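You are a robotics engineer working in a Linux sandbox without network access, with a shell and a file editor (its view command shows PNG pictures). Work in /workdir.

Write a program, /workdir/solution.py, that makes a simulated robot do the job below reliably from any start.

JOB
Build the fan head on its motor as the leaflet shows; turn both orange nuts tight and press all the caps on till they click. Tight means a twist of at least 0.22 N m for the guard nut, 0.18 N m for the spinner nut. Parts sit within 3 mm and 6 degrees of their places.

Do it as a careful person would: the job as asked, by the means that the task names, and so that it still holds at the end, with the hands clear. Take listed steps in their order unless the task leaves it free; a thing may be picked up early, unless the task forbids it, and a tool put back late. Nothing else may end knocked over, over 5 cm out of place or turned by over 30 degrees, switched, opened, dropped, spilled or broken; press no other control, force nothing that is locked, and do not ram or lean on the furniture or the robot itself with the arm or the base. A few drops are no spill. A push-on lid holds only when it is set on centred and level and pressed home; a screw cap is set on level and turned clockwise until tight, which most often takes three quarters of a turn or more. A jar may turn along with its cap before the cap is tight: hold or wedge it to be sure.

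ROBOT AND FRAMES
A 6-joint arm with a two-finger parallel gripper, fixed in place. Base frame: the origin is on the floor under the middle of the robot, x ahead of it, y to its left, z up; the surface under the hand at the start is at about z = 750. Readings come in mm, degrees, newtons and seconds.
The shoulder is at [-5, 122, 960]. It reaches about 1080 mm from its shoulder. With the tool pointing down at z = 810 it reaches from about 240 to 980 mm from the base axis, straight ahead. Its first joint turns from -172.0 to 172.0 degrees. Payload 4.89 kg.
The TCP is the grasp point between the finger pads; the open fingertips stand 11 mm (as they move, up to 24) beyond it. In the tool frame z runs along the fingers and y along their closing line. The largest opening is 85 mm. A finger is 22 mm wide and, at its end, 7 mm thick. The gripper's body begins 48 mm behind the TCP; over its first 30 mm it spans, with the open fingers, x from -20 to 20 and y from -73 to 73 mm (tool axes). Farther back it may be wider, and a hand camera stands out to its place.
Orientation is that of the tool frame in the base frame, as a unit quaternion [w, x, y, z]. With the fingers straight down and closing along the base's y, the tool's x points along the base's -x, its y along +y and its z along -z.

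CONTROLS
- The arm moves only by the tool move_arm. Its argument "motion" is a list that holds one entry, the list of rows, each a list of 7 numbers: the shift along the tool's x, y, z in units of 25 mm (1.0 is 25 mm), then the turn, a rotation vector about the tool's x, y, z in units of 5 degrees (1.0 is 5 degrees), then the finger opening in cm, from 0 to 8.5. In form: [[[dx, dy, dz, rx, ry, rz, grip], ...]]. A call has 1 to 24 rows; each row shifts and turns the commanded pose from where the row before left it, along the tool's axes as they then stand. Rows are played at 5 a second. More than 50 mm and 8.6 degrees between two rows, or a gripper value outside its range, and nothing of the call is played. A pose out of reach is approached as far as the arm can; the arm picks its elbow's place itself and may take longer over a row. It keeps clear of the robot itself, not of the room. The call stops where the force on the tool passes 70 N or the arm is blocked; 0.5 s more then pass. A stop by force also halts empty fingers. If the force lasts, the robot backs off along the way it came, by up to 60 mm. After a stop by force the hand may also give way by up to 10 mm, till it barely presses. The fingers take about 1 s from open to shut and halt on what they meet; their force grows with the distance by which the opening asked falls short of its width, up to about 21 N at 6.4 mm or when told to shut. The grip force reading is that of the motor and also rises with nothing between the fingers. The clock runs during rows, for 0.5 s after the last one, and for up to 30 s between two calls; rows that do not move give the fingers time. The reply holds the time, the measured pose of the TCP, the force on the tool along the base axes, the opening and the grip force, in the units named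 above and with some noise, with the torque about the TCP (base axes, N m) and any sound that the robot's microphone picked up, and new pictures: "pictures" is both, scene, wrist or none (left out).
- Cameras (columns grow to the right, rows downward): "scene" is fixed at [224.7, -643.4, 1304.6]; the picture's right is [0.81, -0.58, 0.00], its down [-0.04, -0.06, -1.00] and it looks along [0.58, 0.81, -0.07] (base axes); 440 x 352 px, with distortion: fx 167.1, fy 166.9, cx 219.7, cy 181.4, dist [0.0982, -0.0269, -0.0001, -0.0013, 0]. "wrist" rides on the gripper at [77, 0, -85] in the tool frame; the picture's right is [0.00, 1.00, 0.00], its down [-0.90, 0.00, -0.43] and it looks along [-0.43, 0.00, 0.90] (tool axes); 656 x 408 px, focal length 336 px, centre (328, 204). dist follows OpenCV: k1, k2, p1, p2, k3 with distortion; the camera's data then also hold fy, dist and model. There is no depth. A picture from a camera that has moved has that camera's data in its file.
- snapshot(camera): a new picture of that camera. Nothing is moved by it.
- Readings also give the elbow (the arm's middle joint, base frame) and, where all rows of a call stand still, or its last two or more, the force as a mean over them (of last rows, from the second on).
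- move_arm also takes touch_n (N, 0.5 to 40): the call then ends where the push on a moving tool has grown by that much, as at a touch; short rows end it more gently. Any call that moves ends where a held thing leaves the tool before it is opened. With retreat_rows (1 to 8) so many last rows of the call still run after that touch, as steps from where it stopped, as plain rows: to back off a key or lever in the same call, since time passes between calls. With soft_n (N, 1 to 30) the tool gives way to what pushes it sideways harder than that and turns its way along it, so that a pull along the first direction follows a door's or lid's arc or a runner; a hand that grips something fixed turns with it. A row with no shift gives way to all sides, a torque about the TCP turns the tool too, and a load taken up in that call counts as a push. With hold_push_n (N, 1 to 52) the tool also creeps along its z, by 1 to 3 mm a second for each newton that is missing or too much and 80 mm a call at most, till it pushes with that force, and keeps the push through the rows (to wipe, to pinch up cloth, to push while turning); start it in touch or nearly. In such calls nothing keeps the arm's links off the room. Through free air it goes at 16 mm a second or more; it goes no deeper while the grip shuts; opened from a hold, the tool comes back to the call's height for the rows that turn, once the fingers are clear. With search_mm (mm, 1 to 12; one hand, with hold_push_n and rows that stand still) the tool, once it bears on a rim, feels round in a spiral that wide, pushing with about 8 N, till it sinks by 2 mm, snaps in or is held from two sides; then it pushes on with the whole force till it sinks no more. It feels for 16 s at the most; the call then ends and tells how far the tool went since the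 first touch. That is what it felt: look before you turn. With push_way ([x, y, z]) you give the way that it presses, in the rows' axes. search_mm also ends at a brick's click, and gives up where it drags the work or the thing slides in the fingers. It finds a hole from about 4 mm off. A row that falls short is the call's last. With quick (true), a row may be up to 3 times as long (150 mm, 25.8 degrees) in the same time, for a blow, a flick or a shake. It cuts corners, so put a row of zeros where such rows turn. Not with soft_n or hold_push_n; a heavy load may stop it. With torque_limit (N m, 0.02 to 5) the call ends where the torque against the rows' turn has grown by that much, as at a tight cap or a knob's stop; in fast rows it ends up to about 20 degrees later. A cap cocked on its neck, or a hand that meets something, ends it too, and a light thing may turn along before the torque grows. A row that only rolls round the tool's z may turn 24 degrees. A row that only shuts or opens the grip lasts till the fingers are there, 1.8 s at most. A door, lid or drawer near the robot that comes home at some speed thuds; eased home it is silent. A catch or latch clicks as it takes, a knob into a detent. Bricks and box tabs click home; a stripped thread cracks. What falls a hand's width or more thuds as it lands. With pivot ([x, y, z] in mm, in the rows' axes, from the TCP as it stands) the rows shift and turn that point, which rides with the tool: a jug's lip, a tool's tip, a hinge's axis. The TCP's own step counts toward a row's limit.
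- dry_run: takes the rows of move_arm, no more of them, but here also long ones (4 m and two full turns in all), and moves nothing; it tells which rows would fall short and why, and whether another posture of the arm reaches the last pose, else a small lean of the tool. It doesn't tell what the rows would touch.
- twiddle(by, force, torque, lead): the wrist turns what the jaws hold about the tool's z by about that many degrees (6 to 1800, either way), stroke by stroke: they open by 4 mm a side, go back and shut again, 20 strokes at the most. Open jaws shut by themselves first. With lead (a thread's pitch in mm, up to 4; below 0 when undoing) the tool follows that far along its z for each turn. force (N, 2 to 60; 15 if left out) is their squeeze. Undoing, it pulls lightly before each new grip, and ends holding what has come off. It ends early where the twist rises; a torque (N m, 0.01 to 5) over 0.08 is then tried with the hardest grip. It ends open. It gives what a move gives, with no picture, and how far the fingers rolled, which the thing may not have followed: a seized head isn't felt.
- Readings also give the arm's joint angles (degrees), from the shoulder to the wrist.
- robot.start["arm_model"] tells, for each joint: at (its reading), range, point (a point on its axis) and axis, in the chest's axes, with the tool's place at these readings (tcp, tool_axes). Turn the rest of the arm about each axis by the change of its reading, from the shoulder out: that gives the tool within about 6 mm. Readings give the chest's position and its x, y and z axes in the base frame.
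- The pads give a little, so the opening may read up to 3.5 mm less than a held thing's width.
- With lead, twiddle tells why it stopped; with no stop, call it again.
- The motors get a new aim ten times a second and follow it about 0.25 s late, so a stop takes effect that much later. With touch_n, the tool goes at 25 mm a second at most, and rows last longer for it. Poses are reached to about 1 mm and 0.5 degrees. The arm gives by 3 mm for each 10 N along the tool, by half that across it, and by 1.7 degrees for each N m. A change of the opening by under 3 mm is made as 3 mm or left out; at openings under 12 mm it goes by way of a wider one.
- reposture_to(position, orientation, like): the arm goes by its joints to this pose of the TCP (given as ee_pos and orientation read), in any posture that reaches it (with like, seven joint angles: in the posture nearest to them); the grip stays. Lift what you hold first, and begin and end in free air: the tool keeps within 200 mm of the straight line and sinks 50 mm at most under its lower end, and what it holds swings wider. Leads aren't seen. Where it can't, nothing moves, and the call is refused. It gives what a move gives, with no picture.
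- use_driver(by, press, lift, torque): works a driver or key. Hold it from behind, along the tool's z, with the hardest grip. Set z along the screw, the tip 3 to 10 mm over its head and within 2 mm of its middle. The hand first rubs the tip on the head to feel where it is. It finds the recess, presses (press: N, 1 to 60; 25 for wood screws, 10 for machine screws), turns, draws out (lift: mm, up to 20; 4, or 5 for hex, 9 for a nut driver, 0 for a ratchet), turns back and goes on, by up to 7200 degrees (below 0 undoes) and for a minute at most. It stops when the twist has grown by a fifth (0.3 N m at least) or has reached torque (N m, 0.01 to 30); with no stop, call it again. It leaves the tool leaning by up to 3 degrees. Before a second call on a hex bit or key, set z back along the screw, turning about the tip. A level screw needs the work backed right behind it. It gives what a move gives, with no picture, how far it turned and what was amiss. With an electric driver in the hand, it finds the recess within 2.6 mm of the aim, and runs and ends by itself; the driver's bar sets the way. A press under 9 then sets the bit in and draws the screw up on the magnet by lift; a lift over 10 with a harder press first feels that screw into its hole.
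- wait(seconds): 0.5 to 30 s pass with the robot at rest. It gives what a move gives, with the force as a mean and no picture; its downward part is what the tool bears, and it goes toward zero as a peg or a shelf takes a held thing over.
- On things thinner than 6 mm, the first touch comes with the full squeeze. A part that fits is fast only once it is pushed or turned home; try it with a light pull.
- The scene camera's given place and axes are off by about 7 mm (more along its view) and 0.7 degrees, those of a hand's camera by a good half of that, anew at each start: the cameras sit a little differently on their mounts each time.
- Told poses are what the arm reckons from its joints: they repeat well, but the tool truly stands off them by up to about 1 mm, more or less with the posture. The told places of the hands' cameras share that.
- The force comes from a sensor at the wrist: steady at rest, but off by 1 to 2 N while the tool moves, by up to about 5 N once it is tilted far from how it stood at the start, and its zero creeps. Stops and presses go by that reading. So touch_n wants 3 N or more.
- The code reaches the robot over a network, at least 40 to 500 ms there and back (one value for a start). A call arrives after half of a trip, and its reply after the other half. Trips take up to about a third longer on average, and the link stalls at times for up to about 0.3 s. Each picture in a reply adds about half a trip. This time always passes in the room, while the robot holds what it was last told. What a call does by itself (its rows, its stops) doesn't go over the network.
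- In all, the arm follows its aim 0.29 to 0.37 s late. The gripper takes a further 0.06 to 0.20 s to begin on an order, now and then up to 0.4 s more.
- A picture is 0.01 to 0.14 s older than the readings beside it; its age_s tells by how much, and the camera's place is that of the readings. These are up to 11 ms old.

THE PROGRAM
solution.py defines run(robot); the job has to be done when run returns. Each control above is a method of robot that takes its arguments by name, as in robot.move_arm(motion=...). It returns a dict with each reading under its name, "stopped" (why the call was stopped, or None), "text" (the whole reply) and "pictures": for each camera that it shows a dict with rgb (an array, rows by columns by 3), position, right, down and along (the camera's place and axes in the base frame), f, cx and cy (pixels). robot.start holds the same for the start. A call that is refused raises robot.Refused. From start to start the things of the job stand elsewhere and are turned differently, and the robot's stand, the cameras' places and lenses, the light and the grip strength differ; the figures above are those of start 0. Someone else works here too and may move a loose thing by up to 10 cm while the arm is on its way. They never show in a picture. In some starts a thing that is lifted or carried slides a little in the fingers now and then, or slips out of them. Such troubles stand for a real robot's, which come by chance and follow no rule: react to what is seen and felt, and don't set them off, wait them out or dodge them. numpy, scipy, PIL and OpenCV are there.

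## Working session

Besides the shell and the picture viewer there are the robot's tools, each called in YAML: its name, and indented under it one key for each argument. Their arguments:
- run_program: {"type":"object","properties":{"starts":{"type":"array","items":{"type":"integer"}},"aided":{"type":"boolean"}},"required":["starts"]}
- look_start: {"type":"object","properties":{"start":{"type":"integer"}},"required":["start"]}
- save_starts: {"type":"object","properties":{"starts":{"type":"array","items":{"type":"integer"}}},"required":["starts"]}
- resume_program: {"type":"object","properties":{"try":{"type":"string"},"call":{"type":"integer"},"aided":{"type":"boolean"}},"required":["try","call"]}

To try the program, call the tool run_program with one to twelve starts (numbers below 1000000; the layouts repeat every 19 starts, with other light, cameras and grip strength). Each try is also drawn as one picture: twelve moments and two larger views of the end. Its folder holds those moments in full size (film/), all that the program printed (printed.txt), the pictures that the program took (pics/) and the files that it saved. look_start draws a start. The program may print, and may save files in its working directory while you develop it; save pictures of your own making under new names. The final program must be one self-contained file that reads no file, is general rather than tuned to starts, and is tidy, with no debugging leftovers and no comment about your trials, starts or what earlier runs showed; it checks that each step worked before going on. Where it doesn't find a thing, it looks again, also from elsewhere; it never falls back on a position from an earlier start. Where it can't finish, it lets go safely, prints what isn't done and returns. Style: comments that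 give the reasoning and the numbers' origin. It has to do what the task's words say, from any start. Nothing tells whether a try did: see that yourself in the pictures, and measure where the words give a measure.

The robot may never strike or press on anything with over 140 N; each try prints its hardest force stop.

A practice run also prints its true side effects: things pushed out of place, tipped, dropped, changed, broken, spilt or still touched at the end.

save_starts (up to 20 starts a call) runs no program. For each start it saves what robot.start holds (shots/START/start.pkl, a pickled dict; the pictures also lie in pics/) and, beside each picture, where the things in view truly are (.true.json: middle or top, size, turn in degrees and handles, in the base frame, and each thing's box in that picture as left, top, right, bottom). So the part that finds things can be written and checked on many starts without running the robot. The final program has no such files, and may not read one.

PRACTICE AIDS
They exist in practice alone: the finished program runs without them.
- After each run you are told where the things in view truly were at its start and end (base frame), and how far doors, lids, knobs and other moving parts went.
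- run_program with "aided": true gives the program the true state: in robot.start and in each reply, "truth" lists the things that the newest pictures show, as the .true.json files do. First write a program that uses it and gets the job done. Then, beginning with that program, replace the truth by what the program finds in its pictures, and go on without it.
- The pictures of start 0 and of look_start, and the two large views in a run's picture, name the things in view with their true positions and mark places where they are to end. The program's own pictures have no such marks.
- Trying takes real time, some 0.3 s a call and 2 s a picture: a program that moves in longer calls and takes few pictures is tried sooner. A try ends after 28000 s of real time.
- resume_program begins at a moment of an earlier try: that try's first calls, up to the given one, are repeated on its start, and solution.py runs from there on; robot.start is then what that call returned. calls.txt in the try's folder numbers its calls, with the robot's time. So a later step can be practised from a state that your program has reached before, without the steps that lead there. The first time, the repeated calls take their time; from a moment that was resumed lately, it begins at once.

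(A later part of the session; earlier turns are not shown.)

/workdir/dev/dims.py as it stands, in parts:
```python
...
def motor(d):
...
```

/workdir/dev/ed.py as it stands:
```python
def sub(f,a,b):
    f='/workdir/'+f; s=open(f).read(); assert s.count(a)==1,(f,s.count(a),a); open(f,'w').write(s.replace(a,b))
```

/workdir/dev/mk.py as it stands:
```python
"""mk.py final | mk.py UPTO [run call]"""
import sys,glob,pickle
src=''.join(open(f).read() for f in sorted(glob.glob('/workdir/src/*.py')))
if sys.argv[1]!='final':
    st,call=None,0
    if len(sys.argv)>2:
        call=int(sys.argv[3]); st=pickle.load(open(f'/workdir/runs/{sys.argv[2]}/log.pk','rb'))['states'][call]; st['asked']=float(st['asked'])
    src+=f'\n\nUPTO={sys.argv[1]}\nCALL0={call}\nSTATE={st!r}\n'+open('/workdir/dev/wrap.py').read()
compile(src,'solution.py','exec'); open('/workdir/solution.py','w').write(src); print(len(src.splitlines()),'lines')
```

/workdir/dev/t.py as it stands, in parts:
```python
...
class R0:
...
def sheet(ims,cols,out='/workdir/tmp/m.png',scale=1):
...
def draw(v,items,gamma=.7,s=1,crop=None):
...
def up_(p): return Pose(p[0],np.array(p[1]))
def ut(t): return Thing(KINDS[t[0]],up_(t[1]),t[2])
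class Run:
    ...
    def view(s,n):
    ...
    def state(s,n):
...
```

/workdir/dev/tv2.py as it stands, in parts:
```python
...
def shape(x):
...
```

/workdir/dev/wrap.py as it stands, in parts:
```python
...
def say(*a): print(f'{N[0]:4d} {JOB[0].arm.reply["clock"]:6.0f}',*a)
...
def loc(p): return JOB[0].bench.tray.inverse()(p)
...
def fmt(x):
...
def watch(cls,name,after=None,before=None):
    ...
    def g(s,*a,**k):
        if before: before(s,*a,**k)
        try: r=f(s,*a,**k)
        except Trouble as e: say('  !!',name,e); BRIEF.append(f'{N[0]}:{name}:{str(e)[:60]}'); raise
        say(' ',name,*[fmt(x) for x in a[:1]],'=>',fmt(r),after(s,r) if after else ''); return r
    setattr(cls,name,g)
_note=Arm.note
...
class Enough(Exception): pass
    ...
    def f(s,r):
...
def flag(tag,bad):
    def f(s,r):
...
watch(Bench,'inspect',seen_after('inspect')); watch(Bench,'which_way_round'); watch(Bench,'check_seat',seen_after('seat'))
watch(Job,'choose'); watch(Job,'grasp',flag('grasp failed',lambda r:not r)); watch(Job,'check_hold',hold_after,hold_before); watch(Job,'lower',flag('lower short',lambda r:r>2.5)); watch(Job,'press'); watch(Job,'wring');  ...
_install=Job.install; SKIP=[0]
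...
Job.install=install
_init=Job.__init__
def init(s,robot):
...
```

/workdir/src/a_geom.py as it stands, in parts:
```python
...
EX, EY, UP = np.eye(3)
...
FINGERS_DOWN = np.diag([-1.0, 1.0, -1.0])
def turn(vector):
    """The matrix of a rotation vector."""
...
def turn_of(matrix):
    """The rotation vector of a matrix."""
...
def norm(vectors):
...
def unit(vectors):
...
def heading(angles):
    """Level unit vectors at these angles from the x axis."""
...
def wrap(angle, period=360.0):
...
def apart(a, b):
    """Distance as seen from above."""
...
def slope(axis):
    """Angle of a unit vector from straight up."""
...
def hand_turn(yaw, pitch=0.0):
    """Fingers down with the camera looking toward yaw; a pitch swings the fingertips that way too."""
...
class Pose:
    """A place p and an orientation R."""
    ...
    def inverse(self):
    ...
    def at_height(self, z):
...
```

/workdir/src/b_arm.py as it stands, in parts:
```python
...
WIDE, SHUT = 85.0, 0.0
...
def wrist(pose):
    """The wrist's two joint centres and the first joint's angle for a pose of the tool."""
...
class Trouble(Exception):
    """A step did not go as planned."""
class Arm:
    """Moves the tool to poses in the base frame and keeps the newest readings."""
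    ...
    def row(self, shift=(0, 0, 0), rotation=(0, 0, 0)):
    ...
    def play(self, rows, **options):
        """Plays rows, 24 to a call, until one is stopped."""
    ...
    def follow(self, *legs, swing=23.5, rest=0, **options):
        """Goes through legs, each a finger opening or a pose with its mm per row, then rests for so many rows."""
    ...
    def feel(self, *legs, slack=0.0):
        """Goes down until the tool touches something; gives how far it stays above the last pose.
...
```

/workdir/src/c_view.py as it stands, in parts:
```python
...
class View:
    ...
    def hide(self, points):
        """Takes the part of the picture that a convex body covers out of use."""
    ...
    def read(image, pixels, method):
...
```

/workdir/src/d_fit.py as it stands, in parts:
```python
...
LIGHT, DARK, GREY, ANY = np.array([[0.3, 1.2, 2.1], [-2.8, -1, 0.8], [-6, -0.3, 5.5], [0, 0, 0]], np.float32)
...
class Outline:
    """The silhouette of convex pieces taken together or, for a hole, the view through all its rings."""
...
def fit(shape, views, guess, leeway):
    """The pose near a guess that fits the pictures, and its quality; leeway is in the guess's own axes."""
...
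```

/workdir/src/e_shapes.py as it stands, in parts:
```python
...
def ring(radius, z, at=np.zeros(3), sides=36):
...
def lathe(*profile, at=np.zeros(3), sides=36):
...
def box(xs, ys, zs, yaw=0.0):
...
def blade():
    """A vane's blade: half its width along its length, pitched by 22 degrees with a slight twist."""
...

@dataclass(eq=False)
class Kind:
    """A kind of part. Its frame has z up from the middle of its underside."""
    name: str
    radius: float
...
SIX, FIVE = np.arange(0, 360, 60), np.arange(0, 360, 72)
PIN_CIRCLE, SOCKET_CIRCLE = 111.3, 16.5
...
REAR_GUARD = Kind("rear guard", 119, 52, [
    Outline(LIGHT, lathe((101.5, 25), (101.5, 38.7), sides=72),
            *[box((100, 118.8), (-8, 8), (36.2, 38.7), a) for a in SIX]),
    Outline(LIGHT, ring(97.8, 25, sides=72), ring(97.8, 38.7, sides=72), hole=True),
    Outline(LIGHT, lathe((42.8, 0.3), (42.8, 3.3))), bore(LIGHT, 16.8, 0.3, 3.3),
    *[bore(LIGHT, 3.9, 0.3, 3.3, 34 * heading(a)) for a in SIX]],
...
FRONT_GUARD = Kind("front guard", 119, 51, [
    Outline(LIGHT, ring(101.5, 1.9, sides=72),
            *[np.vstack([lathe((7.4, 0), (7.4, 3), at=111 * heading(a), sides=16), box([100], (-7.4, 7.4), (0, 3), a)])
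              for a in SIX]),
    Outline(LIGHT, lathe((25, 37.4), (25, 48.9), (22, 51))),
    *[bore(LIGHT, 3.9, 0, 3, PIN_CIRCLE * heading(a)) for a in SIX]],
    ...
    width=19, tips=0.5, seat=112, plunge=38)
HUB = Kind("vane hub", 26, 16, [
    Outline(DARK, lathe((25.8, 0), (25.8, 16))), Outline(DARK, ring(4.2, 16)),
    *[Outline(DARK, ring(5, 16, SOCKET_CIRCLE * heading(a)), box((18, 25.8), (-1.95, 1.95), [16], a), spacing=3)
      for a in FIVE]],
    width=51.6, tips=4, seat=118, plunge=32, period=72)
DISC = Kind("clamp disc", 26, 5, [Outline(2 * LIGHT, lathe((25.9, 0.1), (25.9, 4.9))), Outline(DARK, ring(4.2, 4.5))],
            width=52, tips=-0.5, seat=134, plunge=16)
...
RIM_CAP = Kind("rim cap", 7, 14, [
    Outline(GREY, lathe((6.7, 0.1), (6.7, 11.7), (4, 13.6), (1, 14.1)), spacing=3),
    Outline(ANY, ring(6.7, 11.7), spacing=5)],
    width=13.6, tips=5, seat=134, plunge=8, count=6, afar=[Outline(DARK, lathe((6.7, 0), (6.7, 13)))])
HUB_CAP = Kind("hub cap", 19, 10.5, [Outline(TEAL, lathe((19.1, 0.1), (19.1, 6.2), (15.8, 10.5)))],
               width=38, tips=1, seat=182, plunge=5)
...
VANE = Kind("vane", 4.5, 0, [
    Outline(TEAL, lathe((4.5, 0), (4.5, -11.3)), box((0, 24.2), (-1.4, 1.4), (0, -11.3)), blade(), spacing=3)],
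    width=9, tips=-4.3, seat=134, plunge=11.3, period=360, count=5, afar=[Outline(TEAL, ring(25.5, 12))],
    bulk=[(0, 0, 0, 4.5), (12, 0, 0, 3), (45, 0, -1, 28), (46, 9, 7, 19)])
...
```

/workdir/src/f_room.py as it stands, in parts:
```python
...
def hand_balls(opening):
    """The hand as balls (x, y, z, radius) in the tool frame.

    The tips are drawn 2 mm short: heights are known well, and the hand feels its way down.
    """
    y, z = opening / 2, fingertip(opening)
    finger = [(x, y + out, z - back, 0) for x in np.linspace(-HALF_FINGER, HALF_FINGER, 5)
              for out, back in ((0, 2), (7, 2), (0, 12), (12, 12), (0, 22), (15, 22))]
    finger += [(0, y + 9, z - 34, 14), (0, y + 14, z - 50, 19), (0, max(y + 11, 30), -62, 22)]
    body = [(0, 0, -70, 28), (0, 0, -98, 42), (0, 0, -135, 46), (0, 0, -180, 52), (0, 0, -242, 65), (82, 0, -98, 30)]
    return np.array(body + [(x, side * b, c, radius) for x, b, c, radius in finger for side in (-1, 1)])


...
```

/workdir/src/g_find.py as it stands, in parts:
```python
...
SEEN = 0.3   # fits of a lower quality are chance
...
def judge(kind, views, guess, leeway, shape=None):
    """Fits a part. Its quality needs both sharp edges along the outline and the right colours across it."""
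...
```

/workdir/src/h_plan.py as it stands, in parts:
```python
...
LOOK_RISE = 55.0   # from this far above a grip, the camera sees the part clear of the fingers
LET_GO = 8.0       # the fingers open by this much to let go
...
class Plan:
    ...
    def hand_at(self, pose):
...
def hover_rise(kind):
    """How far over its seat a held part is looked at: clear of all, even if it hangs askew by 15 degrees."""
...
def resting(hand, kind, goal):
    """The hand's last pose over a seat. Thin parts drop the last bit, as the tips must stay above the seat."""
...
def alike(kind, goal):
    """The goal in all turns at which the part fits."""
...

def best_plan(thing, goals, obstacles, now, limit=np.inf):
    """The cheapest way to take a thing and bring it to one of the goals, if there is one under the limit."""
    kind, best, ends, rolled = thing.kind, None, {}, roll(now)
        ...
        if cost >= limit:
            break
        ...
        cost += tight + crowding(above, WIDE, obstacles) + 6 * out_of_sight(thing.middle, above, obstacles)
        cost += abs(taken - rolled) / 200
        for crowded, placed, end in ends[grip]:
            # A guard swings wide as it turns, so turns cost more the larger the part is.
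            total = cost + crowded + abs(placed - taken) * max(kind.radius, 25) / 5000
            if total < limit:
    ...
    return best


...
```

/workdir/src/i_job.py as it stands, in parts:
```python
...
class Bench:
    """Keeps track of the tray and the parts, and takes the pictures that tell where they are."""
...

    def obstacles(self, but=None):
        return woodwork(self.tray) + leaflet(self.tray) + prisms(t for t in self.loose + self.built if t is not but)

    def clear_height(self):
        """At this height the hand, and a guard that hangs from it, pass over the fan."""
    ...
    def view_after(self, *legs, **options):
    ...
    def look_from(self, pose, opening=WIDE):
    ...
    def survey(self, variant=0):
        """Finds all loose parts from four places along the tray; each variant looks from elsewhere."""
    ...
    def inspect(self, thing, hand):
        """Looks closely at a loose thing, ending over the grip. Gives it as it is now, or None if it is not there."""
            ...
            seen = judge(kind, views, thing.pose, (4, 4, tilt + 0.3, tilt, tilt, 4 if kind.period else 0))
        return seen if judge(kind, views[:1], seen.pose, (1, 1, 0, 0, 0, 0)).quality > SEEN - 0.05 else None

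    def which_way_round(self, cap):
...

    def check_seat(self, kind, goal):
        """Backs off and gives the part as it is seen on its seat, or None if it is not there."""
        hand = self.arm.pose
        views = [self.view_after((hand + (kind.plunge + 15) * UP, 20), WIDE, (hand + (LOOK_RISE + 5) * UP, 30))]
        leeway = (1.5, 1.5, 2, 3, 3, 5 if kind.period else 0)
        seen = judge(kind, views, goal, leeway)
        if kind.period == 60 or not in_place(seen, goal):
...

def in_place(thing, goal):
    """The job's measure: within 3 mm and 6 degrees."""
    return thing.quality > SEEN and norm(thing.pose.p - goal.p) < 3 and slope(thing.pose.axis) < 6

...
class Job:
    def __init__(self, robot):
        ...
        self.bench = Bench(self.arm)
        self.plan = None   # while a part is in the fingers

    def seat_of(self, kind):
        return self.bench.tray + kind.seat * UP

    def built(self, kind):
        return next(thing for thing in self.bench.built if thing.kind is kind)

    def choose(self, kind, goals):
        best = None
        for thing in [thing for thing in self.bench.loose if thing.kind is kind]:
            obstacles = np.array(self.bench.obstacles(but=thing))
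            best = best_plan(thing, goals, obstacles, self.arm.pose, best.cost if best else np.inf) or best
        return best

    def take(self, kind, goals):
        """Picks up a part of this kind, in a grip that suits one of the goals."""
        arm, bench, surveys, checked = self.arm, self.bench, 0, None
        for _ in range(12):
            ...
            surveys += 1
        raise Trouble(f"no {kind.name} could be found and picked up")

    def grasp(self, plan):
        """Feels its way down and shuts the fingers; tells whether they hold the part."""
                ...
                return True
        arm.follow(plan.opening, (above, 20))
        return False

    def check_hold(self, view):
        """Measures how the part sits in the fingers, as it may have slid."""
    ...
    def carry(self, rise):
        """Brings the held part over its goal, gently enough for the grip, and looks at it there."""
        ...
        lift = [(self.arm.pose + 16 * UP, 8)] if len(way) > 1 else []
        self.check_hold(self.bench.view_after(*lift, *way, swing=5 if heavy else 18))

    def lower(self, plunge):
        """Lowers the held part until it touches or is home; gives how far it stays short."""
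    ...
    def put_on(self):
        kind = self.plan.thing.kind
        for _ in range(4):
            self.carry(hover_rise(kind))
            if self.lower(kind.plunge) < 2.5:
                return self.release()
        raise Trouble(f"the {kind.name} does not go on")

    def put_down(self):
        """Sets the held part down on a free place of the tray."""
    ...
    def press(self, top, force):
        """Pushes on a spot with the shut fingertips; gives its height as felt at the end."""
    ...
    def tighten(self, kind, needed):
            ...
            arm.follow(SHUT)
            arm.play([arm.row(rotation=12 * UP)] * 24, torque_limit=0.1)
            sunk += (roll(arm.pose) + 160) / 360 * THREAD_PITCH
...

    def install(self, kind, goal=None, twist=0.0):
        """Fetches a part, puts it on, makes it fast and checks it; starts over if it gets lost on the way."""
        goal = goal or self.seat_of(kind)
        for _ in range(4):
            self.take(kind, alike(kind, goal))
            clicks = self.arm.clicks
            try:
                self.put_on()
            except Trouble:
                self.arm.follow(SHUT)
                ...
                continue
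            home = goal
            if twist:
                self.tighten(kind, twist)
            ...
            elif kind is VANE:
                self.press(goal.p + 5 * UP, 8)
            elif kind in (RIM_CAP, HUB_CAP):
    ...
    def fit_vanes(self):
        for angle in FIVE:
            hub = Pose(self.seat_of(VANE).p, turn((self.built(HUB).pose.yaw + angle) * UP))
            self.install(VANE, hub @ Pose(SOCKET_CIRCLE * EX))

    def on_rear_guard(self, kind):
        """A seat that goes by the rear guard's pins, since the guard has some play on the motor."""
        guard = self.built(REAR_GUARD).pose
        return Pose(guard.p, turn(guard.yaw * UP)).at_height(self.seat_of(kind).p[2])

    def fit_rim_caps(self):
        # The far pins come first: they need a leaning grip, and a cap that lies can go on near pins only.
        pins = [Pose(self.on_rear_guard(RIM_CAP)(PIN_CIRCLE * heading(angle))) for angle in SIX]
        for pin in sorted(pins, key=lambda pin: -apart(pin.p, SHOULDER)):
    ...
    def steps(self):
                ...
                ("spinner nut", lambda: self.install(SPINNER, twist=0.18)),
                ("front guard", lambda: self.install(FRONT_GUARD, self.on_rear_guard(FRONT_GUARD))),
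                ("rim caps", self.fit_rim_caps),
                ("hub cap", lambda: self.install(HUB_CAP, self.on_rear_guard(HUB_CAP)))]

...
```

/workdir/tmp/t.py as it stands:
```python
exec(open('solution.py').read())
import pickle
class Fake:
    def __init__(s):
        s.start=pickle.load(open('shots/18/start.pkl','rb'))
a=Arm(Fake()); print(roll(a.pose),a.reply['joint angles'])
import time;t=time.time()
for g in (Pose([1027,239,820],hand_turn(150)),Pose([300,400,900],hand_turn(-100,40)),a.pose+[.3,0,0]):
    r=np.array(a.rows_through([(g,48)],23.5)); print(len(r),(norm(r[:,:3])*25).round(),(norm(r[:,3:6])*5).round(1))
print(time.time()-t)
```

```bash
cd /workdir && cat > dev/tv3.py <<'E'
exec(open('/workdir/dev/t.py').read())
ims=[]
for name in ('016_start2','016_start16','016_start7'):
    r=Run(name); k=0
    for e in r.log['ev']:
        if e[1]=='hold' and e[2][0]=='vane' and k<(3 if name[-1]!='7' else 2):
            k+=1; n=e[0]; v=r.view(n); t=ut(e[2]); was=up_(e[3]); loose,built=r.state(n); hub=[b for b in built if b.kind is HUB][0]
            v2=r.view(n); v2.hide(t.corners)
            h=judge(HUB,[v2],Pose(r.tray.p+118*UP,turn(hub.pose.yaw*UP)),(1.5,1.5,0,0,0,15))
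            T=[x for x in v.truth if x['name']=='vane hub'][0]
            held=v.hand.inverse()@t.pose; a=Arm(R0(r.log['calls'][n+3])).pose; b=Arm(R0(r.log['calls'][n+4])).pose
            bot=(a@held)([0,0,-11.3]); ray=unit(bot-(a@r.mount).p); s=(r.tray.p[2]+134-bot[2])/ray[2]; bot2=bot+s*ray
            sock=min((h.pose@Pose(R=turn(x*UP))@Pose((16.5,0,16)) for x in FIVE),key=lambda p:norm(p.p-bot))
            print(name,n,'hub',h.pose.p-r.tray.p,'dyaw %.1f q %.2f'%(wrap(h.pose.yaw-T['yaw'],72),h.quality),'bot',sock.inverse()(bot),'corr',sock.inverse()(bot2),'went',sock.R.T@(b.p-a.p),'dyaw %.1f'%wrap((a@held).yaw-sock.yaw))
            ims.append(draw(v2,[(HUB.shape,h.pose)],.5,3,(130,130,(0,0,10))))
sheet(ims,4)
E
python dev/tv3.py
```

```text
016_start2 146 hub [  0.72   0.12 118.  ] dyaw -0.2 q 0.60 bot [-0.39 -0.92 -1.03] corr [-1.35 -0.9   0.  ] went [ 1.7   0.57 -5.  ] dyaw 0.1
016_start2 161 hub [  0.66   0.38 118.  ] dyaw -1.3 q 0.49 bot [-0.85  0.65 -0.81] corr [-1.61  0.62  0.  ] went [ 1.84 -0.33 -5.3 ] dyaw 1.4
016_start2 176 hub [  0.27  -0.22 118.  ] dyaw -0.9 q 0.39 bot [ 0.52  1.22 -0.96] corr [-0.43  1.15  0.  ] went [ 0.16 -1.62 -4.5 ] dyaw 3.7
016_start16 126 hub [ -0.46   0.61 118.  ] dyaw -0.4 q 0.60 bot [ 0.28  0.6  -2.02] corr [-1.63  0.63  0.  ] went [ 4.16 -1.25 -4.2 ] dyaw 0.0
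016_start16 140 hub [  0.62   0.13 118.  ] dyaw -0.9 q 0.48 bot [-0.68  1.43 -2.78] corr [-3.28  1.26  0.  ] went [ 4.21  2.06 -4.5 ] dyaw 4.0
016_start16 155 hub [  0.43  -0.16 118.  ] dyaw -0.6 q 0.41 bot [-0.18 -0.37 -1.62] corr [-1.7 -0.3  0. ] went [ 4.41  0.13 -4.1 ] dyaw -1.9
016_start7 139 hub [ -0.06   0.1  118.  ] dyaw 0.5 q 0.65 bot [-0.16 -0.09 -1.46] corr [-1.28 -0.11  0.  ] went [ 2.51 -3.98 -5.  ] dyaw 0.1
016_start7 159 hub [  0.15  -0.7  118.  ] dyaw 0.6 q 0.58 bot [-0.96  3.38 -2.07] corr [-2.55  3.08  0.  ] went [ 1.12 -0.68  0.1 ] dyaw 10.2
```

View /workdir/tmp/m.png

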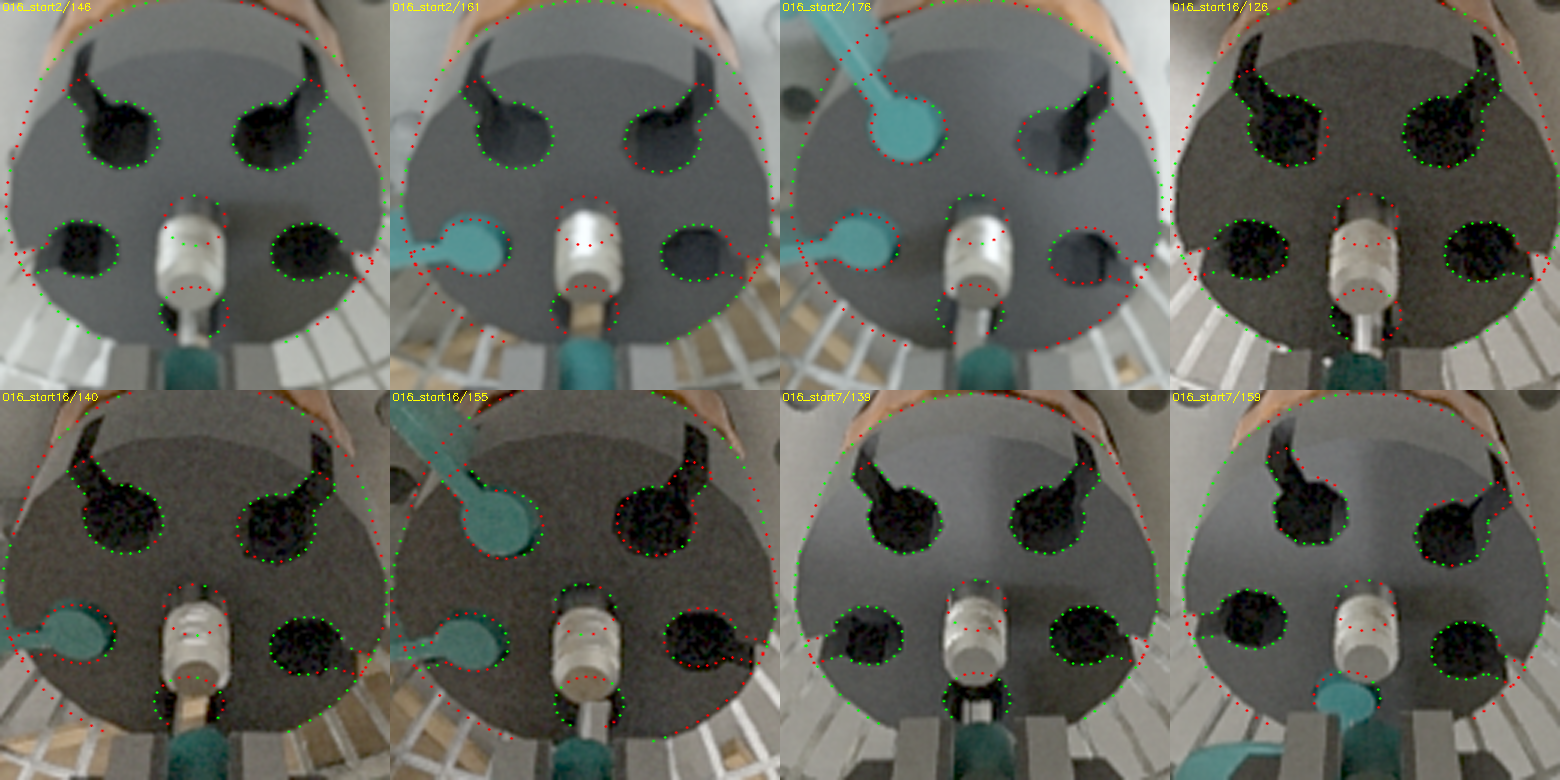

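```bash
cd /workdir && cat > tmp/e.py <<'E'
exec(open('/workdir/dev/ed.py').read())
sub('src/f_room.py','''    body = [(0, 0, -70, 28), (0, 0, -98, 42), (0, 0, -135, 46), (0, 0, -180, 52), (0, 0, -242, 65), (82, 0, -98, 30)]
''','''    body = [(0, 0, -70, 28), (0, 0, -125, 52), (0, 0, -180, 52), (0, 0, -242, 65), (82, 0, -98, 30)]
    body += [(*point, 12) for point in ring(40, -88, sides=20)]
''')
sub('src/e_shapes.py','''HUB = Kind("vane hub", 26, 16, [
    Outline(DARK, lathe((25.8, 0), (25.8, 16))), Outline(DARK, ring(4.2, 16)),
    *[Outline(DARK, ring(5, 16, SOCKET_CIRCLE * heading(a)), box((18, 25.8), (-1.95, 1.95), [16], a), spacing=3)
      for a in FIVE]],
    width=51.6, tips=4, seat=118, plunge=32, period=72)
''','''HUB = Kind("vane hub", 26, 16, [
    Outline(DARK, lathe((25.8, 0), (25.8, 16))), Outline(DARK, ring(4.2, 16)), *sockets(DARK)],
    width=51.6, tips=4, seat=118, plunge=32, period=72)
HUB_WITH_VANES = HUB.shape[:1] + sockets(ANY)
''')
sub('src/e_shapes.py','''

@dataclass(eq=False)
class Kind:''','''

def sockets(tint):
    return [Outline(tint, ring(5, 16, SOCKET_CIRCLE * heading(a)), box((18, 25.8), (-1.95, 1.95), [16], a), spacing=3)
            for a in FIVE]


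@dataclass(eq=False)
class Kind:''')
sub('src/e_shapes.py','''lathe((4.5, 0), (4.5, -11.3)), box((0, 24.2), (-1.4, 1.4), (0, -11.3)), blade(), spacing=3)],
    width=9, tips=-4.3, seat=134, plunge=11.3,''','''lathe((4.5, 0), (4.5, -11)), box((0, 24.2), (-1.55, 1.55), (0, -11)), blade(), spacing=3)],
    width=9, tips=-4.3, seat=134, plunge=11,''')
sub('src/h_plan.py','''def best_plan(thing, goals, obstacles, now, limit=np.inf):
    """The cheapest way to take a thing and bring it to one of the goals, if there is one under the limit."""''','''def best_plan(thing, goals, obstacles, now, failed=(), limit=np.inf):
    """The cheapest way to take a thing and bring it to one of the goals, if there is one under the limit.

    Grips that are like one of the failed ones cost more.
    """''')
sub('src/h_plan.py','''        cost += abs(taken - rolled) / 200
''','''        cost += abs(taken - rolled) / 200
        cost += sum(4 * np.exp(-norm(turn_of(hand.R.T @ other.R) / (8, 8, 30))) for other in failed
                    if norm(other.p - hand.p) < 25)
''')
sub('src/i_job.py','''    def obstacles(self, but=None):''','''    def part(self, kind):
        return next(thing for thing in self.built if thing.kind is kind)

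    def obstacles(self, but=None):''')
sub('src/i_job.py','''    def check_seat(self, kind, goal):
        """Backs off and gives the part as it is seen on its seat, or None if it is not there."""
        hand = self.arm.pose
        views = [self.view_after((hand + (kind.plunge + 15) * UP, 20), WIDE, (hand + (LOOK_RISE + 5) * UP, 30))]
        leeway = (1.5, 1.5, 2, 3, 3, 5 if kind.period else 0)
''','''    def measure_rear_guard(self):
        """Looks at the rear guard from both sides, since it has some play and may turn along with its nut."""
        guard = self.part(REAR_GUARD)
        ahead = wrist(Pose(guard.pose.p, FINGERS_DOWN))[2]
        poses = [Pose(guard.pose.p + 25 * heading(ahead + yaw), hand_turn(ahead + yaw)) for yaw in (-90, 90)]
        views = [self.look_from(pose.at_height(self.clear_height() + 40)) for pose in poses]
        guard.pose, _ = fit(REAR_GUARD.shape, views, guard.pose, (1.5, 1.5, 1, 1, 1, 2))

    def follow_hub(self, view, socket):
        """Measures the hub anew, since it spins freely; gives where this socket is now."""
        hub = self.part(HUB)
        guesses = [Pose(self.tray(HUB.seat * UP), turn((hub.pose.yaw + yaw) * UP)) for yaw in range(-32, 33, 8)]
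        pose, _ = max((fit(HUB_WITH_VANES, [view], guess, (1, 1, 0, 0, 0, 5)) for guess in guesses), key=lambda f: f[1])
        spin = self.tray @ Pose(R=turn(wrap(pose.yaw - hub.pose.yaw, 72) * UP)) @ self.tray.inverse()
        for thing in self.built:
            if thing.kind in (HUB, VANE):
                thing.pose = spin @ thing.pose
        hub.pose.p = pose.p
        return min(self.empty_sockets(), key=lambda empty: norm(empty.p - spin(socket.p)))

    def empty_sockets(self):
        hub = self.part(HUB).pose.at_height(self.tray.p[2] + VANE.seat)
        poses = [Pose(hub.p, turn((hub.yaw + angle) * UP)) @ Pose(SOCKET_CIRCLE * EX) for angle in FIVE]
        return [pose for pose in poses if all(apart(pose.p, t.pose.p) > 9 for t in self.built if t.kind is VANE)]

    def check_seat(self, kind, goal):
        """Backs off and gives the part as it is seen on its seat, or None if it is not there."""
        hand = self.arm.pose
        views = [self.view_after((hand + (kind.plunge + 15) * UP, 20), WIDE, (hand + (LOOK_RISE + 5) * UP, 30))]
        if kind is VANE:
            # Until the disc clamps it, a vane droops in its socket.
            goal = self.follow_hub(views[0], goal) @ Pose(R=turn(8 * EY))
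        leeway = (1.5, 1.5, 2, 3, 3, 5 if kind.period else 0)
''')
sub('src/i_job.py','''norm(thing.pose.p - goal.p) < 3 and slope(thing.pose.axis) < 6''','''norm(thing.pose.p - goal.p) < 3 and slope(goal.R.T @ thing.pose.axis) < 6''')
sub('src/i_job.py','''    def built(self, kind):
        return next(thing for thing in self.bench.built if thing.kind is kind)

    def choose(self, kind, goals):
        best = None
        for thing in [thing for thing in self.bench.loose if thing.kind is kind]:
            obstacles = np.array(self.bench.obstacles(but=thing))
            best = best_plan(thing, goals, obstacles, self.arm.pose, best.cost if best else np.inf) or best
        return best
''','''    def choose(self, things, goals):
        best = None
        for thing in things:
            obstacles = np.array(self.bench.obstacles(but=thing))
            best = best_plan(thing, goals, obstacles, self.arm.pose, self.failed, best.cost if best else np.inf) or best
        return best
''')
s=open('/workdir/src/i_job.py').read(); a=s.index('        arm, bench, surveys, checked'); b=s.index('        raise Trouble(f"no {kind.name} could')
sub('src/i_job.py',s[a:b],'''        bench, seen, surveys = self.bench, None, 0
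        for _ in range(12):
            plan = self.choose([seen] if seen else [thing for thing in bench.loose if thing.kind is kind], goals)
            if plan and not seen:
                seen = bench.inspect(plan.thing, plan.hand_at(plan.thing.pose))
                bench.loose.remove(plan.thing)
                if seen:
                    bench.loose.append(seen)
                    plan = self.choose([seen], goals)
                else:
                    bench.mistaken.append(plan.thing)
            if not seen:
                bench.survey(surveys)
                surveys += 1
            elif plan and self.grasp(plan):
                return
            seen = None
''')
sub('src/i_job.py','''        bench, seen, surveys = self.bench, None, 0
        for _ in range(12):
            plan = self.choose([seen] if seen else [thing for thing in bench.loose if thing.kind is kind], goals)
            if plan and not seen:
                seen = bench.inspect(plan.thing, plan.hand_at(plan.thing.pose))
                bench.loose.remove(plan.thing)
                if seen:
                    bench.loose.append(seen)
                    plan = self.choose([seen], goals)
                else:
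                    bench.mistaken.append(plan.thing)
            if not seen:
                bench.survey(surveys)
                surveys += 1
            elif plan and self.grasp(plan):
                return
            seen = None
''','''        bench, surveys = self.bench, 0
        for _ in range(10):
            plan = self.choose([thing for thing in bench.loose if thing.kind is kind], goals)
            seen = plan and bench.inspect(plan.thing, plan.hand_at(plan.thing.pose))
            plan = seen and self.choose([seen], goals)
            if plan and self.grasp(plan):
                return
            if not seen:
                bench.survey(surveys)
                surveys += 1
''')
sub('src/i_job.py','''        return seen if judge(kind, views[:1], seen.pose, (1, 1, 0, 0, 0, 0)).quality > SEEN - 0.05 else None
''','''        self.loose.remove(thing)
        if judge(kind, views[:1], seen.pose, (1, 1, 0, 0, 0, 0)).quality < SEEN - 0.05:
            self.mistaken.append(thing)
            return None
        self.loose.append(seen)
        return seen
''')
sub('src/i_job.py','''        self.plan = None   # while a part is in the fingers
''','''        self.plan = None   # while a part is in the fingers
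        self.failed = []   # poses of the hand at which a grip did not work
''')
sub('src/i_job.py','''        arm.follow(plan.opening, (above, 20))
        return False''','''        self.failed.append(hand)
        arm.follow(plan.opening, (above, 20))
        return False''')
sub('src/i_job.py','''        self.check_hold(self.bench.view_after(*lift, *way, swing=5 if heavy else 18))
''','''        view = self.bench.view_after(*lift, *way, swing=5 if heavy else 18)
        self.check_hold(view)
        return view
''')
s=open('/workdir/src/i_job.py').read(); a=s.index('    def lower(self'); b=s.index('    def put_down')
sub('src/i_job.py',s[a:b],'''    def is_home(self):
        plan = self.plan
        return self.arm.pose.p[2] < resting(plan.hand_at(plan.goal), plan.thing.kind, plan.goal).p[2] + 2.5

    def lower(self, plunge):
        """Lowers the held part until it touches; tells whether it is home then."""
        arm, plan = self.arm, self.plan
        aim = plan.hand_at(plan.goal)
        past = resting(aim + -1.5 * UP, plan.thing.kind, plan.goal)
        arm.follow((aim + (plunge + 5) * UP, 10), swing=4)
        arm.feel((aim + (plunge + 3) * UP, 2), (past, 2), slack=2.5)
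        return self.is_home()

    def lower_vane(self, view):
        """One picture tells the peg's distance only to 3 mm. If it lands on the hub's face, that touch tells the rest."""
        plan = self.plan
        plan.goal = self.bench.follow_hub(view, plan.goal)
        if self.lower(VANE.plunge):
            return True
        hand, foot = self.arm.pose, plan.held(-VANE.plunge * UP)
        sight = unit(foot - self.bench.mount.p)
        plan.held += sight * np.clip(plan.goal.p[2] - hand(foot)[2], -3, 3) / (hand.R @ sight)[2]
        return self.lower(VANE.plunge)

    def search(self):
        """Feels round for the way in, with a light push."""
        self.arm.play([self.arm.row()] * 3, hold_push_n=3, search_mm=3)
        return self.is_home()

    def release(self):
        """Lets go; gives the pose that the part was left at."""
        plan, self.plan = self.plan, None
        self.arm.follow(plan.thing.kind.width + LET_GO)
        return self.arm.pose @ plan.held

    def put_on(self):
        kind = self.plan.thing.kind
        for _ in range(4):
            view = self.carry(hover_rise(kind))
            if (self.lower_vane(view) if kind is VANE else self.lower(kind.plunge)) or self.search():
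                return self.release()
        raise Trouble(f"the {kind.name} does not go on")

''')
sub('src/i_job.py','''rotation=12 * UP)] * 24''','''rotation=15 * UP)] * 20''')
sub('src/i_job.py','''        goal = goal or self.seat_of(kind)
        for _ in range(4):
            self.take(kind, alike(kind, goal))
            clicks = self.arm.clicks
            try:
                self.put_on()
''','''        for _ in range(4):
            self.take(kind, self.bench.empty_sockets() if kind is VANE else alike(kind, seat or self.seat_of(kind)))
            plan, clicks = self.plan, self.arm.clicks
            try:
                left_at = self.put_on()
''')
sub('src/i_job.py','''    def install(self, kind, goal=None, twist=0.0):''','''    def install(self, kind, seat=None, twist=0.0):''')
sub('src/i_job.py','''            home = goal
''','''            home = goal = plan.goal
''')
sub('src/i_job.py','''self.press(goal.p + 5 * UP, 8)''','''self.press(left_at.at_height(goal.p[2] + 3).p, 8)''')
sub('src/i_job.py','''        for angle in FIVE:
            hub = Pose(self.seat_of(VANE).p, turn((self.built(HUB).pose.yaw + angle) * UP))
            self.install(VANE, hub @ Pose(SOCKET_CIRCLE * EX))
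''','''        for _ in range(VANE.count):
            self.install(VANE)

    def fit_front_guard(self):
        self.bench.measure_rear_guard()
        self.install(FRONT_GUARD, self.on_guard(FRONT_GUARD, REAR_GUARD))
''')
sub('src/i_job.py','''    def on_rear_guard(self, kind):
        """A seat that goes by the rear guard's pins, since the guard has some play on the motor."""
        guard = self.built(REAR_GUARD).pose
        return Pose(guard.p, turn(guard.yaw * UP)).at_height(self.seat_of(kind).p[2])
''','''    def on_guard(self, kind, guard):
        """A seat that goes by a guard rather than by the motor."""
        pose = self.bench.part(guard).pose
        return Pose(pose.p, turn(pose.yaw * UP)).at_height(self.seat_of(kind).p[2])
''')
sub('src/i_job.py','self.on_rear_guard(RIM_CAP)','self.on_guard(RIM_CAP, REAR_GUARD)')
sub('src/i_job.py','lambda: self.install(FRONT_GUARD, self.on_rear_guard(FRONT_GUARD)))','self.fit_front_guard)')
sub('src/i_job.py','self.on_rear_guard(HUB_CAP)','self.on_guard(HUB_CAP, FRONT_GUARD)')
sub('dev/wrap.py',"watch(Job,'lower',flag('lower short',lambda r:r>2.5));","watch(Job,'lower',lambda s,r:f'{loc((s.arm.pose@s.plan.held).p)} goal {loc(s.plan.goal.p)}'); watch(Job,'search',lambda s,r:BRIEF.append(f'{N[0]}:search {s.plan.thing.kind.name} {r}') or f'{loc((s.arm.pose@s.plan.held).p)}'); watch(Bench,'measure_rear_guard',lambda s,r:fmt(s.part(REAR_GUARD))); watch(Bench,'follow_hub',lambda s,r:fmt(s.part(HUB)));")
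sub('dev/wrap.py',"; watch(Job,'put_on')","; watch(Job,'put_on'); watch(Job,'tighten'); watch(Job,'click'); watch(Job,'take')")
sub('dev/wrap.py',"        say(' ',name,*","        if name not in ('put_on','tighten','click','take'): say(' ',name,*")
sub('dev/wrap.py',"if after else ''); return r","if after else '')\n        return r")
E
python tmp/e.py && python dev/mk.py 30 && cat dev/tplan.py
```

```text
1483 lines
exec(open('/workdir/dev/t.py').read())
MM,D=pickle.load(open('tmp/dims.pk','rb')); MM={k:Pose(*m) for k,m in MM.items()}
def show(h): return f'yaw {wrap(azimuth(h.R[:,1])-90):4.0f} lean {slope(-h.axis):2.0f} camz {h.R[2,0]:+.2f} roll {roll(h):4.0f} st {stretch(h):.0f}'
for s in map(int,sys.argv[1:]):
    vs=[load(f,MM[s]) for f in sorted(glob.glob(f'runs/011_start{s}/survey*.pkl'))]
    K=pickle.load(open(f'runs/011_start{s}/known.pk','rb')); m=[t for t in K if t['name']=='motor housing'][0]['centre']
    tray=Pose([m[0],m[1],758],turn(-45*UP)); job=Job(R0(vs[1].reply)); b=job.bench; b.tray=tray; b.built=[Thing(MOTOR,tray)]; b.loose=find_parts(vs,tray,b.built,[])
    def install(kind,goal=None,twist=0):
        goal=goal or job.seat_of(kind); t0=time.time(); p=job.choose(kind,alike(kind,goal))
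        if not p: print(s,kind.name,'NO PLAN',round(time.time()-t0,1)); b.built.append(Thing(kind,goal)); return
        print(s,kind.name.ljust(12),f'{time.time()-t0:.1f}s cost {p.cost:4.1f}',tray.inverse()(p.thing.middle).round(),'L'*int(p.thing.lying),'held',p.held.p.round(1),p.opening,show(p.hand_at(p.thing.pose)),'->',show(p.hand_at(p.goal)))
        b.loose.remove(p.thing); b.built.append(Thing(kind,p.goal)); job.arm.pose=p.hand_at(p.goal)
    job.install=install
    for t in b.loose:
        if t.kind is VANE: u=tray.inverse()(t.pose.p)[0]; t.pose=tray@Pose((u-3.5,-192.6,31),turn(90*UP)@turn(21*EY)@turn(-20*EX))
    for t in b.loose:
        if t.kind in (GUARD_NUT,HUB,SPINNER) and apart(t.middle,tray.p)<148:
            pl=free_places(t,tray,b.obstacles(but=t))[:3]; p=job.choose(t.kind,[g for q in pl for g in alike(t.kind,Pose(q))]); print('move',t.kind.name,tray.inverse()(t.middle).round(),tray.inverse()(p.goal.p),round(p.cost,1),show(p.hand_at(t.pose))); t.pose=p.goal
    for n,f in job.steps()[1:]: f()
```

```bash
cd /workdir && cat > tmp/e.py <<'E'
exec(open('/workdir/dev/ed.py').read())
sub('dev/tplan.py',"p=job.choose(kind,alike(kind,goal))","p=job.choose([t for t in b.loose if t.kind is kind],b.empty_sockets() if kind is VANE else alike(kind,goal))")
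sub('dev/tplan.py',"job.choose(t.kind,","job.choose([t],")
sub('dev/tplan.py',"    job.install=install","    job.install=install; b.measure_rear_guard=lambda:None")
sub('dev/wrap.py',"_init=Job.__init__","_mrg=Bench.measure_rear_guard; Bench.measure_rear_guard=lambda s:SKIP[0] or _mrg(s)\n_init=Job.__init__")
E
python tmp/e.py; python dev/mk.py 30; python dev/tplan.py 18 5 | cut -c1-190
```

```text
1484 lines
18 rear guard   0.0s cost  0.3 [-312.   -5.   26.]  held [  -0.  -108.7   51.3] 33.5 yaw   75 lean  0 camz +0.00 roll  -25 st 731 -> yaw   45 lean  0 camz +0.00 roll  -15 st 785
18 guard washer 0.6s cost  5.6 [-155.   70.   10.]  held [-5.8 -0.  19. ] 61 yaw -120 lean 10 camz +0.17 roll  153 st 795 -> yaw  -90 lean 10 camz +0.17 roll  111 st 776
18 guard nut    0.6s cost  2.0 [-155.  -15.    7.]  held [ 0.9 -0.  25.2] 61.5 yaw  -15 lean 10 camz -0.17 roll   50 st 724 -> yaw  -30 lean 10 camz -0.17 roll   55 st 778
18 drive collar 0.7s cost 18.1 [-155.  -86.   11.]  held [ 0.1  0.  24.2] 31 yaw  -15 lean  5 camz -0.09 roll   48 st 666 -> yaw  -30 lean  5 camz -0.09 roll   54 st 791
18 vane hub NO PLAN 3.9
18 vane         0.3s cost  5.9 [-142. -151.   11.]  held [-0.5  0.  20.5] 21 yaw   52 lean 22 camz +0.20 roll  -13 st 618 -> yaw   27 lean 10 camz -0.17 roll   -4 st 774
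18 vane         0.2s cost  5.9 [  68. -151.   11.]  held [-0.5  0.  20.5] 21 yaw   52 lean 22 camz +0.20 roll  -30 st 638 -> yaw   99 lean 10 camz -0.17 roll  -78 st 794
18 vane         0.1s cost  6.4 [  -2. -151.   11.]  held [-0.5  0.  20.5] 21 yaw   52 lean 22 camz +0.20 roll  -25 st 625 -> yaw  -45 lean 10 camz -0.17 roll   69 st 798
18 vane         0.1s cost  8.2 [ 138. -151.   11.]  held [-4.   0.  19.2] 21 yaw   52 lean 29 camz +0.36 roll  -30 st 697 -> yaw  171 lean  0 camz -0.00 roll -148 st 797
18 vane         0.0s cost  8.8 [ -72. -151.   11.]  held [-4.  -0.  19.2] 21 yaw   52 lean 29 camz +0.36 roll  -14 st 662 -> yaw -117 lean  0 camz -0.00 roll  139 st 796
18 clamp disc   0.4s cost  4.4 [155. -10.  12.]  held [ 3.2  0.  20.6] 64 yaw   90 lean 15 camz -0.26 roll  -80 st 802 -> yaw  105 lean 15 camz -0.26 roll  -86 st 788
18 spinner nut  0.1s cost  0.8 [155. -83.  11.]  held [ 0.3  0.  25.8] 41.6 yaw   90 lean  5 camz -0.09 roll  -80 st 750 -> yaw  105 lean  5 camz -0.09 roll  -84 st 804
18 front guard  1.6s cost  4.4 [312.  -4.  26.]  held [17.3  0.  57.3] 62 yaw   30 lean 25 camz -0.42 roll  -24 st 801 -> yaw   60 lean 25 camz -0.42 roll  -39 st 714
18 rim cap      1.7s cost 16.5 [ 300. -163.    7.]  held [ 8.1  0.  28.1] 25.6 yaw   30 lean 25 camz -0.42 roll  -31 st 667 -> yaw   30 lean 25 camz -0.42 roll   -8 st 804
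18 rim cap      1.7s cost  8.5 [-335. -195.    7.]  held [-8.1 -0.  28.1] 25.6 yaw   45 lean 25 camz +0.42 roll   -0 st 697 -> yaw -105 lean 25 camz +0.42 roll  131 st 804
18 rim cap      2.6s cost  9.1 [ 303. -189.    7.]  held [-8.1  0.  28.1] 25.6 yaw   75 lean 25 camz +0.42 roll  -68 st 791 -> yaw  135 lean 25 camz +0.42 roll -114 st 802
18 rim cap      3.3s cost  4.3 [-206. -227.   -1.]  held [-6.  -0.  28.5] 25.6 yaw   45 lean  0 camz +0.00 roll  -12 st 531 -> yaw  -45 lean  0 camz +0.00 roll   75 st 790
18 rim cap      2.6s cost  4.1 [-315. -227.   -1.]  held [-6.   0.  28.5] 25.6 yaw   45 lean  0 camz +0.00 roll   -2 st 541 -> yaw   75 lean  0 camz +0.00 roll  -59 st 730
18 rim cap      1.5s cost  6.1 [ 241. -222.   -1.]  held [-8.  -0.  28.5] 25.6 yaw   45 lean  0 camz +0.00 roll  -45 st 674 -> yaw   15 lean  0 camz +0.00 roll    9 st 700
18 hub cap      0.1s cost  0.9 [ 365. -165.   11.]  held [ 0.1  0.  23.2] 50 yaw  -15 lean  5 camz -0.09 roll   12 st 778 -> yaw   15 lean  5 camz -0.09 roll    8 st 797
move spinner nut [ 90. -14.  11.] [185. -95.   0.] 0.2 yaw   90 lean  0 camz +0.00 roll  -67 st 770
5 rear guard   0.0s cost  0.3 [-313.   -5.   26.]  held [   0.  -108.7   51.3] 33.5 yaw   75 lean  0 camz +0.00 roll  -18 st 761 -> yaw   45 lean  0 camz +0.00 roll   -9 st 780
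5 guard washer 0.7s cost  6.3 [-155.   70.   10.]  held [-5.8 -0.  19. ] 61 yaw -120 lean 10 camz +0.17 roll  159 st 794 -> yaw  -90 lean 10 camz +0.17 roll  117 st 755
5 guard nut    0.6s cost  2.1 [-155.  -15.    7.]  held [ 0.9 -0.  25.2] 61.5 yaw  -15 lean 10 camz -0.17 roll   57 st 729 -> yaw  -30 lean 10 camz -0.17 roll   62 st 766
5 drive collar 0.8s cost 17.3 [-155.  -86.   11.]  held [ 0.   0.  23.9] 31 yaw  -30 lean  0 camz +0.00 roll   69 st 680 -> yaw  -45 lean  0 camz +0.00 roll   74 st 785
5 vane hub     4.7s cost 33.0 [155.  69.   8.]  held [-2.2  0.  27.3] 63.6 yaw  -93 lean 35 camz +0.57 roll  109 st 791 -> yaw  -93 lean 35 camz +0.57 roll  117 st 686
5 vane         0.4s cost  6.2 [-142. -151.   11.]  held [-0.5  0.  20.5] 21 yaw   52 lean 22 camz +0.20 roll   -4 st 631 -> yaw   27 lean 10 camz -0.17 roll    2 st 758
5 vane         0.3s cost  5.9 [  -2. -151.   11.]  held [-0.5  0.  20.5] 21 yaw   52 lean 22 camz +0.20 roll  -16 st 617 -> yaw   99 lean 10 camz -0.17 roll  -71 st 774
5 vane         0.2s cost  6.3 [  68. -151.   11.]  held [-0.5  0.  20.5] 21 yaw   52 lean 22 camz +0.20 roll  -22 st 621 -> yaw  -45 lean 10 camz -0.17 roll   76 st 785
5 vane         0.1s cost  7.4 [ -71. -151.   11.]  held [-4.3  0.  19.9] 21 yaw   52 lean 25 camz +0.28 roll   -8 st 641 -> yaw  171 lean  5 camz -0.09 roll -142 st 798
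5 vane         0.0s cost  7.8 [ 139. -151.   11.]  held [-4.3  0.  19.9] 21 yaw   52 lean 25 camz +0.28 roll  -25 st 650 -> yaw -117 lean  5 camz -0.09 roll  147 st 800
5 clamp disc   0.9s cost  4.1 [155. -10.  12.]  held [-2.8  0.  21. ] 64 yaw  105 lean 10 camz -0.17 roll  -89 st 781 -> yaw  105 lean 10 camz -0.17 roll  -79 st 770
5 spinner nut  0.1s cost  0.0 [185. -95.  11.]  held [ 0.   0.  25.8] 41.6 yaw   90 lean  0 camz +0.00 roll  -75 st 720 -> yaw  105 lean  0 camz +0.00 roll  -76 st 794
5 front guard  1.1s cost  2.7 [313.  -5.  26.]  held [10.6  0.  59.8] 62 yaw   60 lean 15 camz -0.26 roll  -51 st 805 -> yaw   90 lean 15 camz -0.26 roll  -64 st 756
5 rim cap      2.0s cost 12.5 [ 300. -163.    7.]  held [10.1 -0.  28.1] 25.6 yaw   15 lean 25 camz -0.42 roll  -10 st 609 -> yaw   30 lean 25 camz -0.42 roll   -2 st 786
5 rim cap      1.7s cost  8.5 [-262. -196.    7.]  held [-8.1 -0.  28.1] 25.6 yaw   45 lean 25 camz +0.42 roll    2 st 701 -> yaw -105 lean 25 camz +0.42 roll  137 st 788
5 rim cap      2.5s cost  5.3 [ 204. -194.    7.]  held [ 6.9  0.  28.5] 25.6 yaw -135 lean 10 camz -0.17 roll  147 st 675 -> yaw  -45 lean 10 camz -0.17 roll   69 st 800
5 rim cap      3.0s cost  5.6 [ 252. -202.    7.]  held [-8.  -0.  28.5] 25.6 yaw -135 lean  0 camz +0.00 roll  142 st 658 -> yaw  -45 lean  0 camz +0.00 roll   82 st 786
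5 rim cap      2.0s cost  6.1 [-321. -222.   -1.]  held [-8.   0.  28.5] 25.6 yaw   45 lean  0 camz +0.00 roll    8 st 570 -> yaw   75 lean  0 camz +0.00 roll  -52 st 703
5 rim cap      0.0s cost 16.5 [-192. -239.   -1.] L held [-0.4  0.  25.7] 20.6 yaw   36 lean 45 camz +0.71 roll    3 st 733 -> yaw   30 lean 45 camz -0.71 roll    1 st 512
5 hub cap      0.1s cost  0.1 [ 365. -165.   11.]  held [ 0.  0. 23.] 50 yaw    0 lean  0 camz +0.00 roll    2 st 741 -> yaw   30 lean  0 camz +0.00 roll   -1 st 803
```

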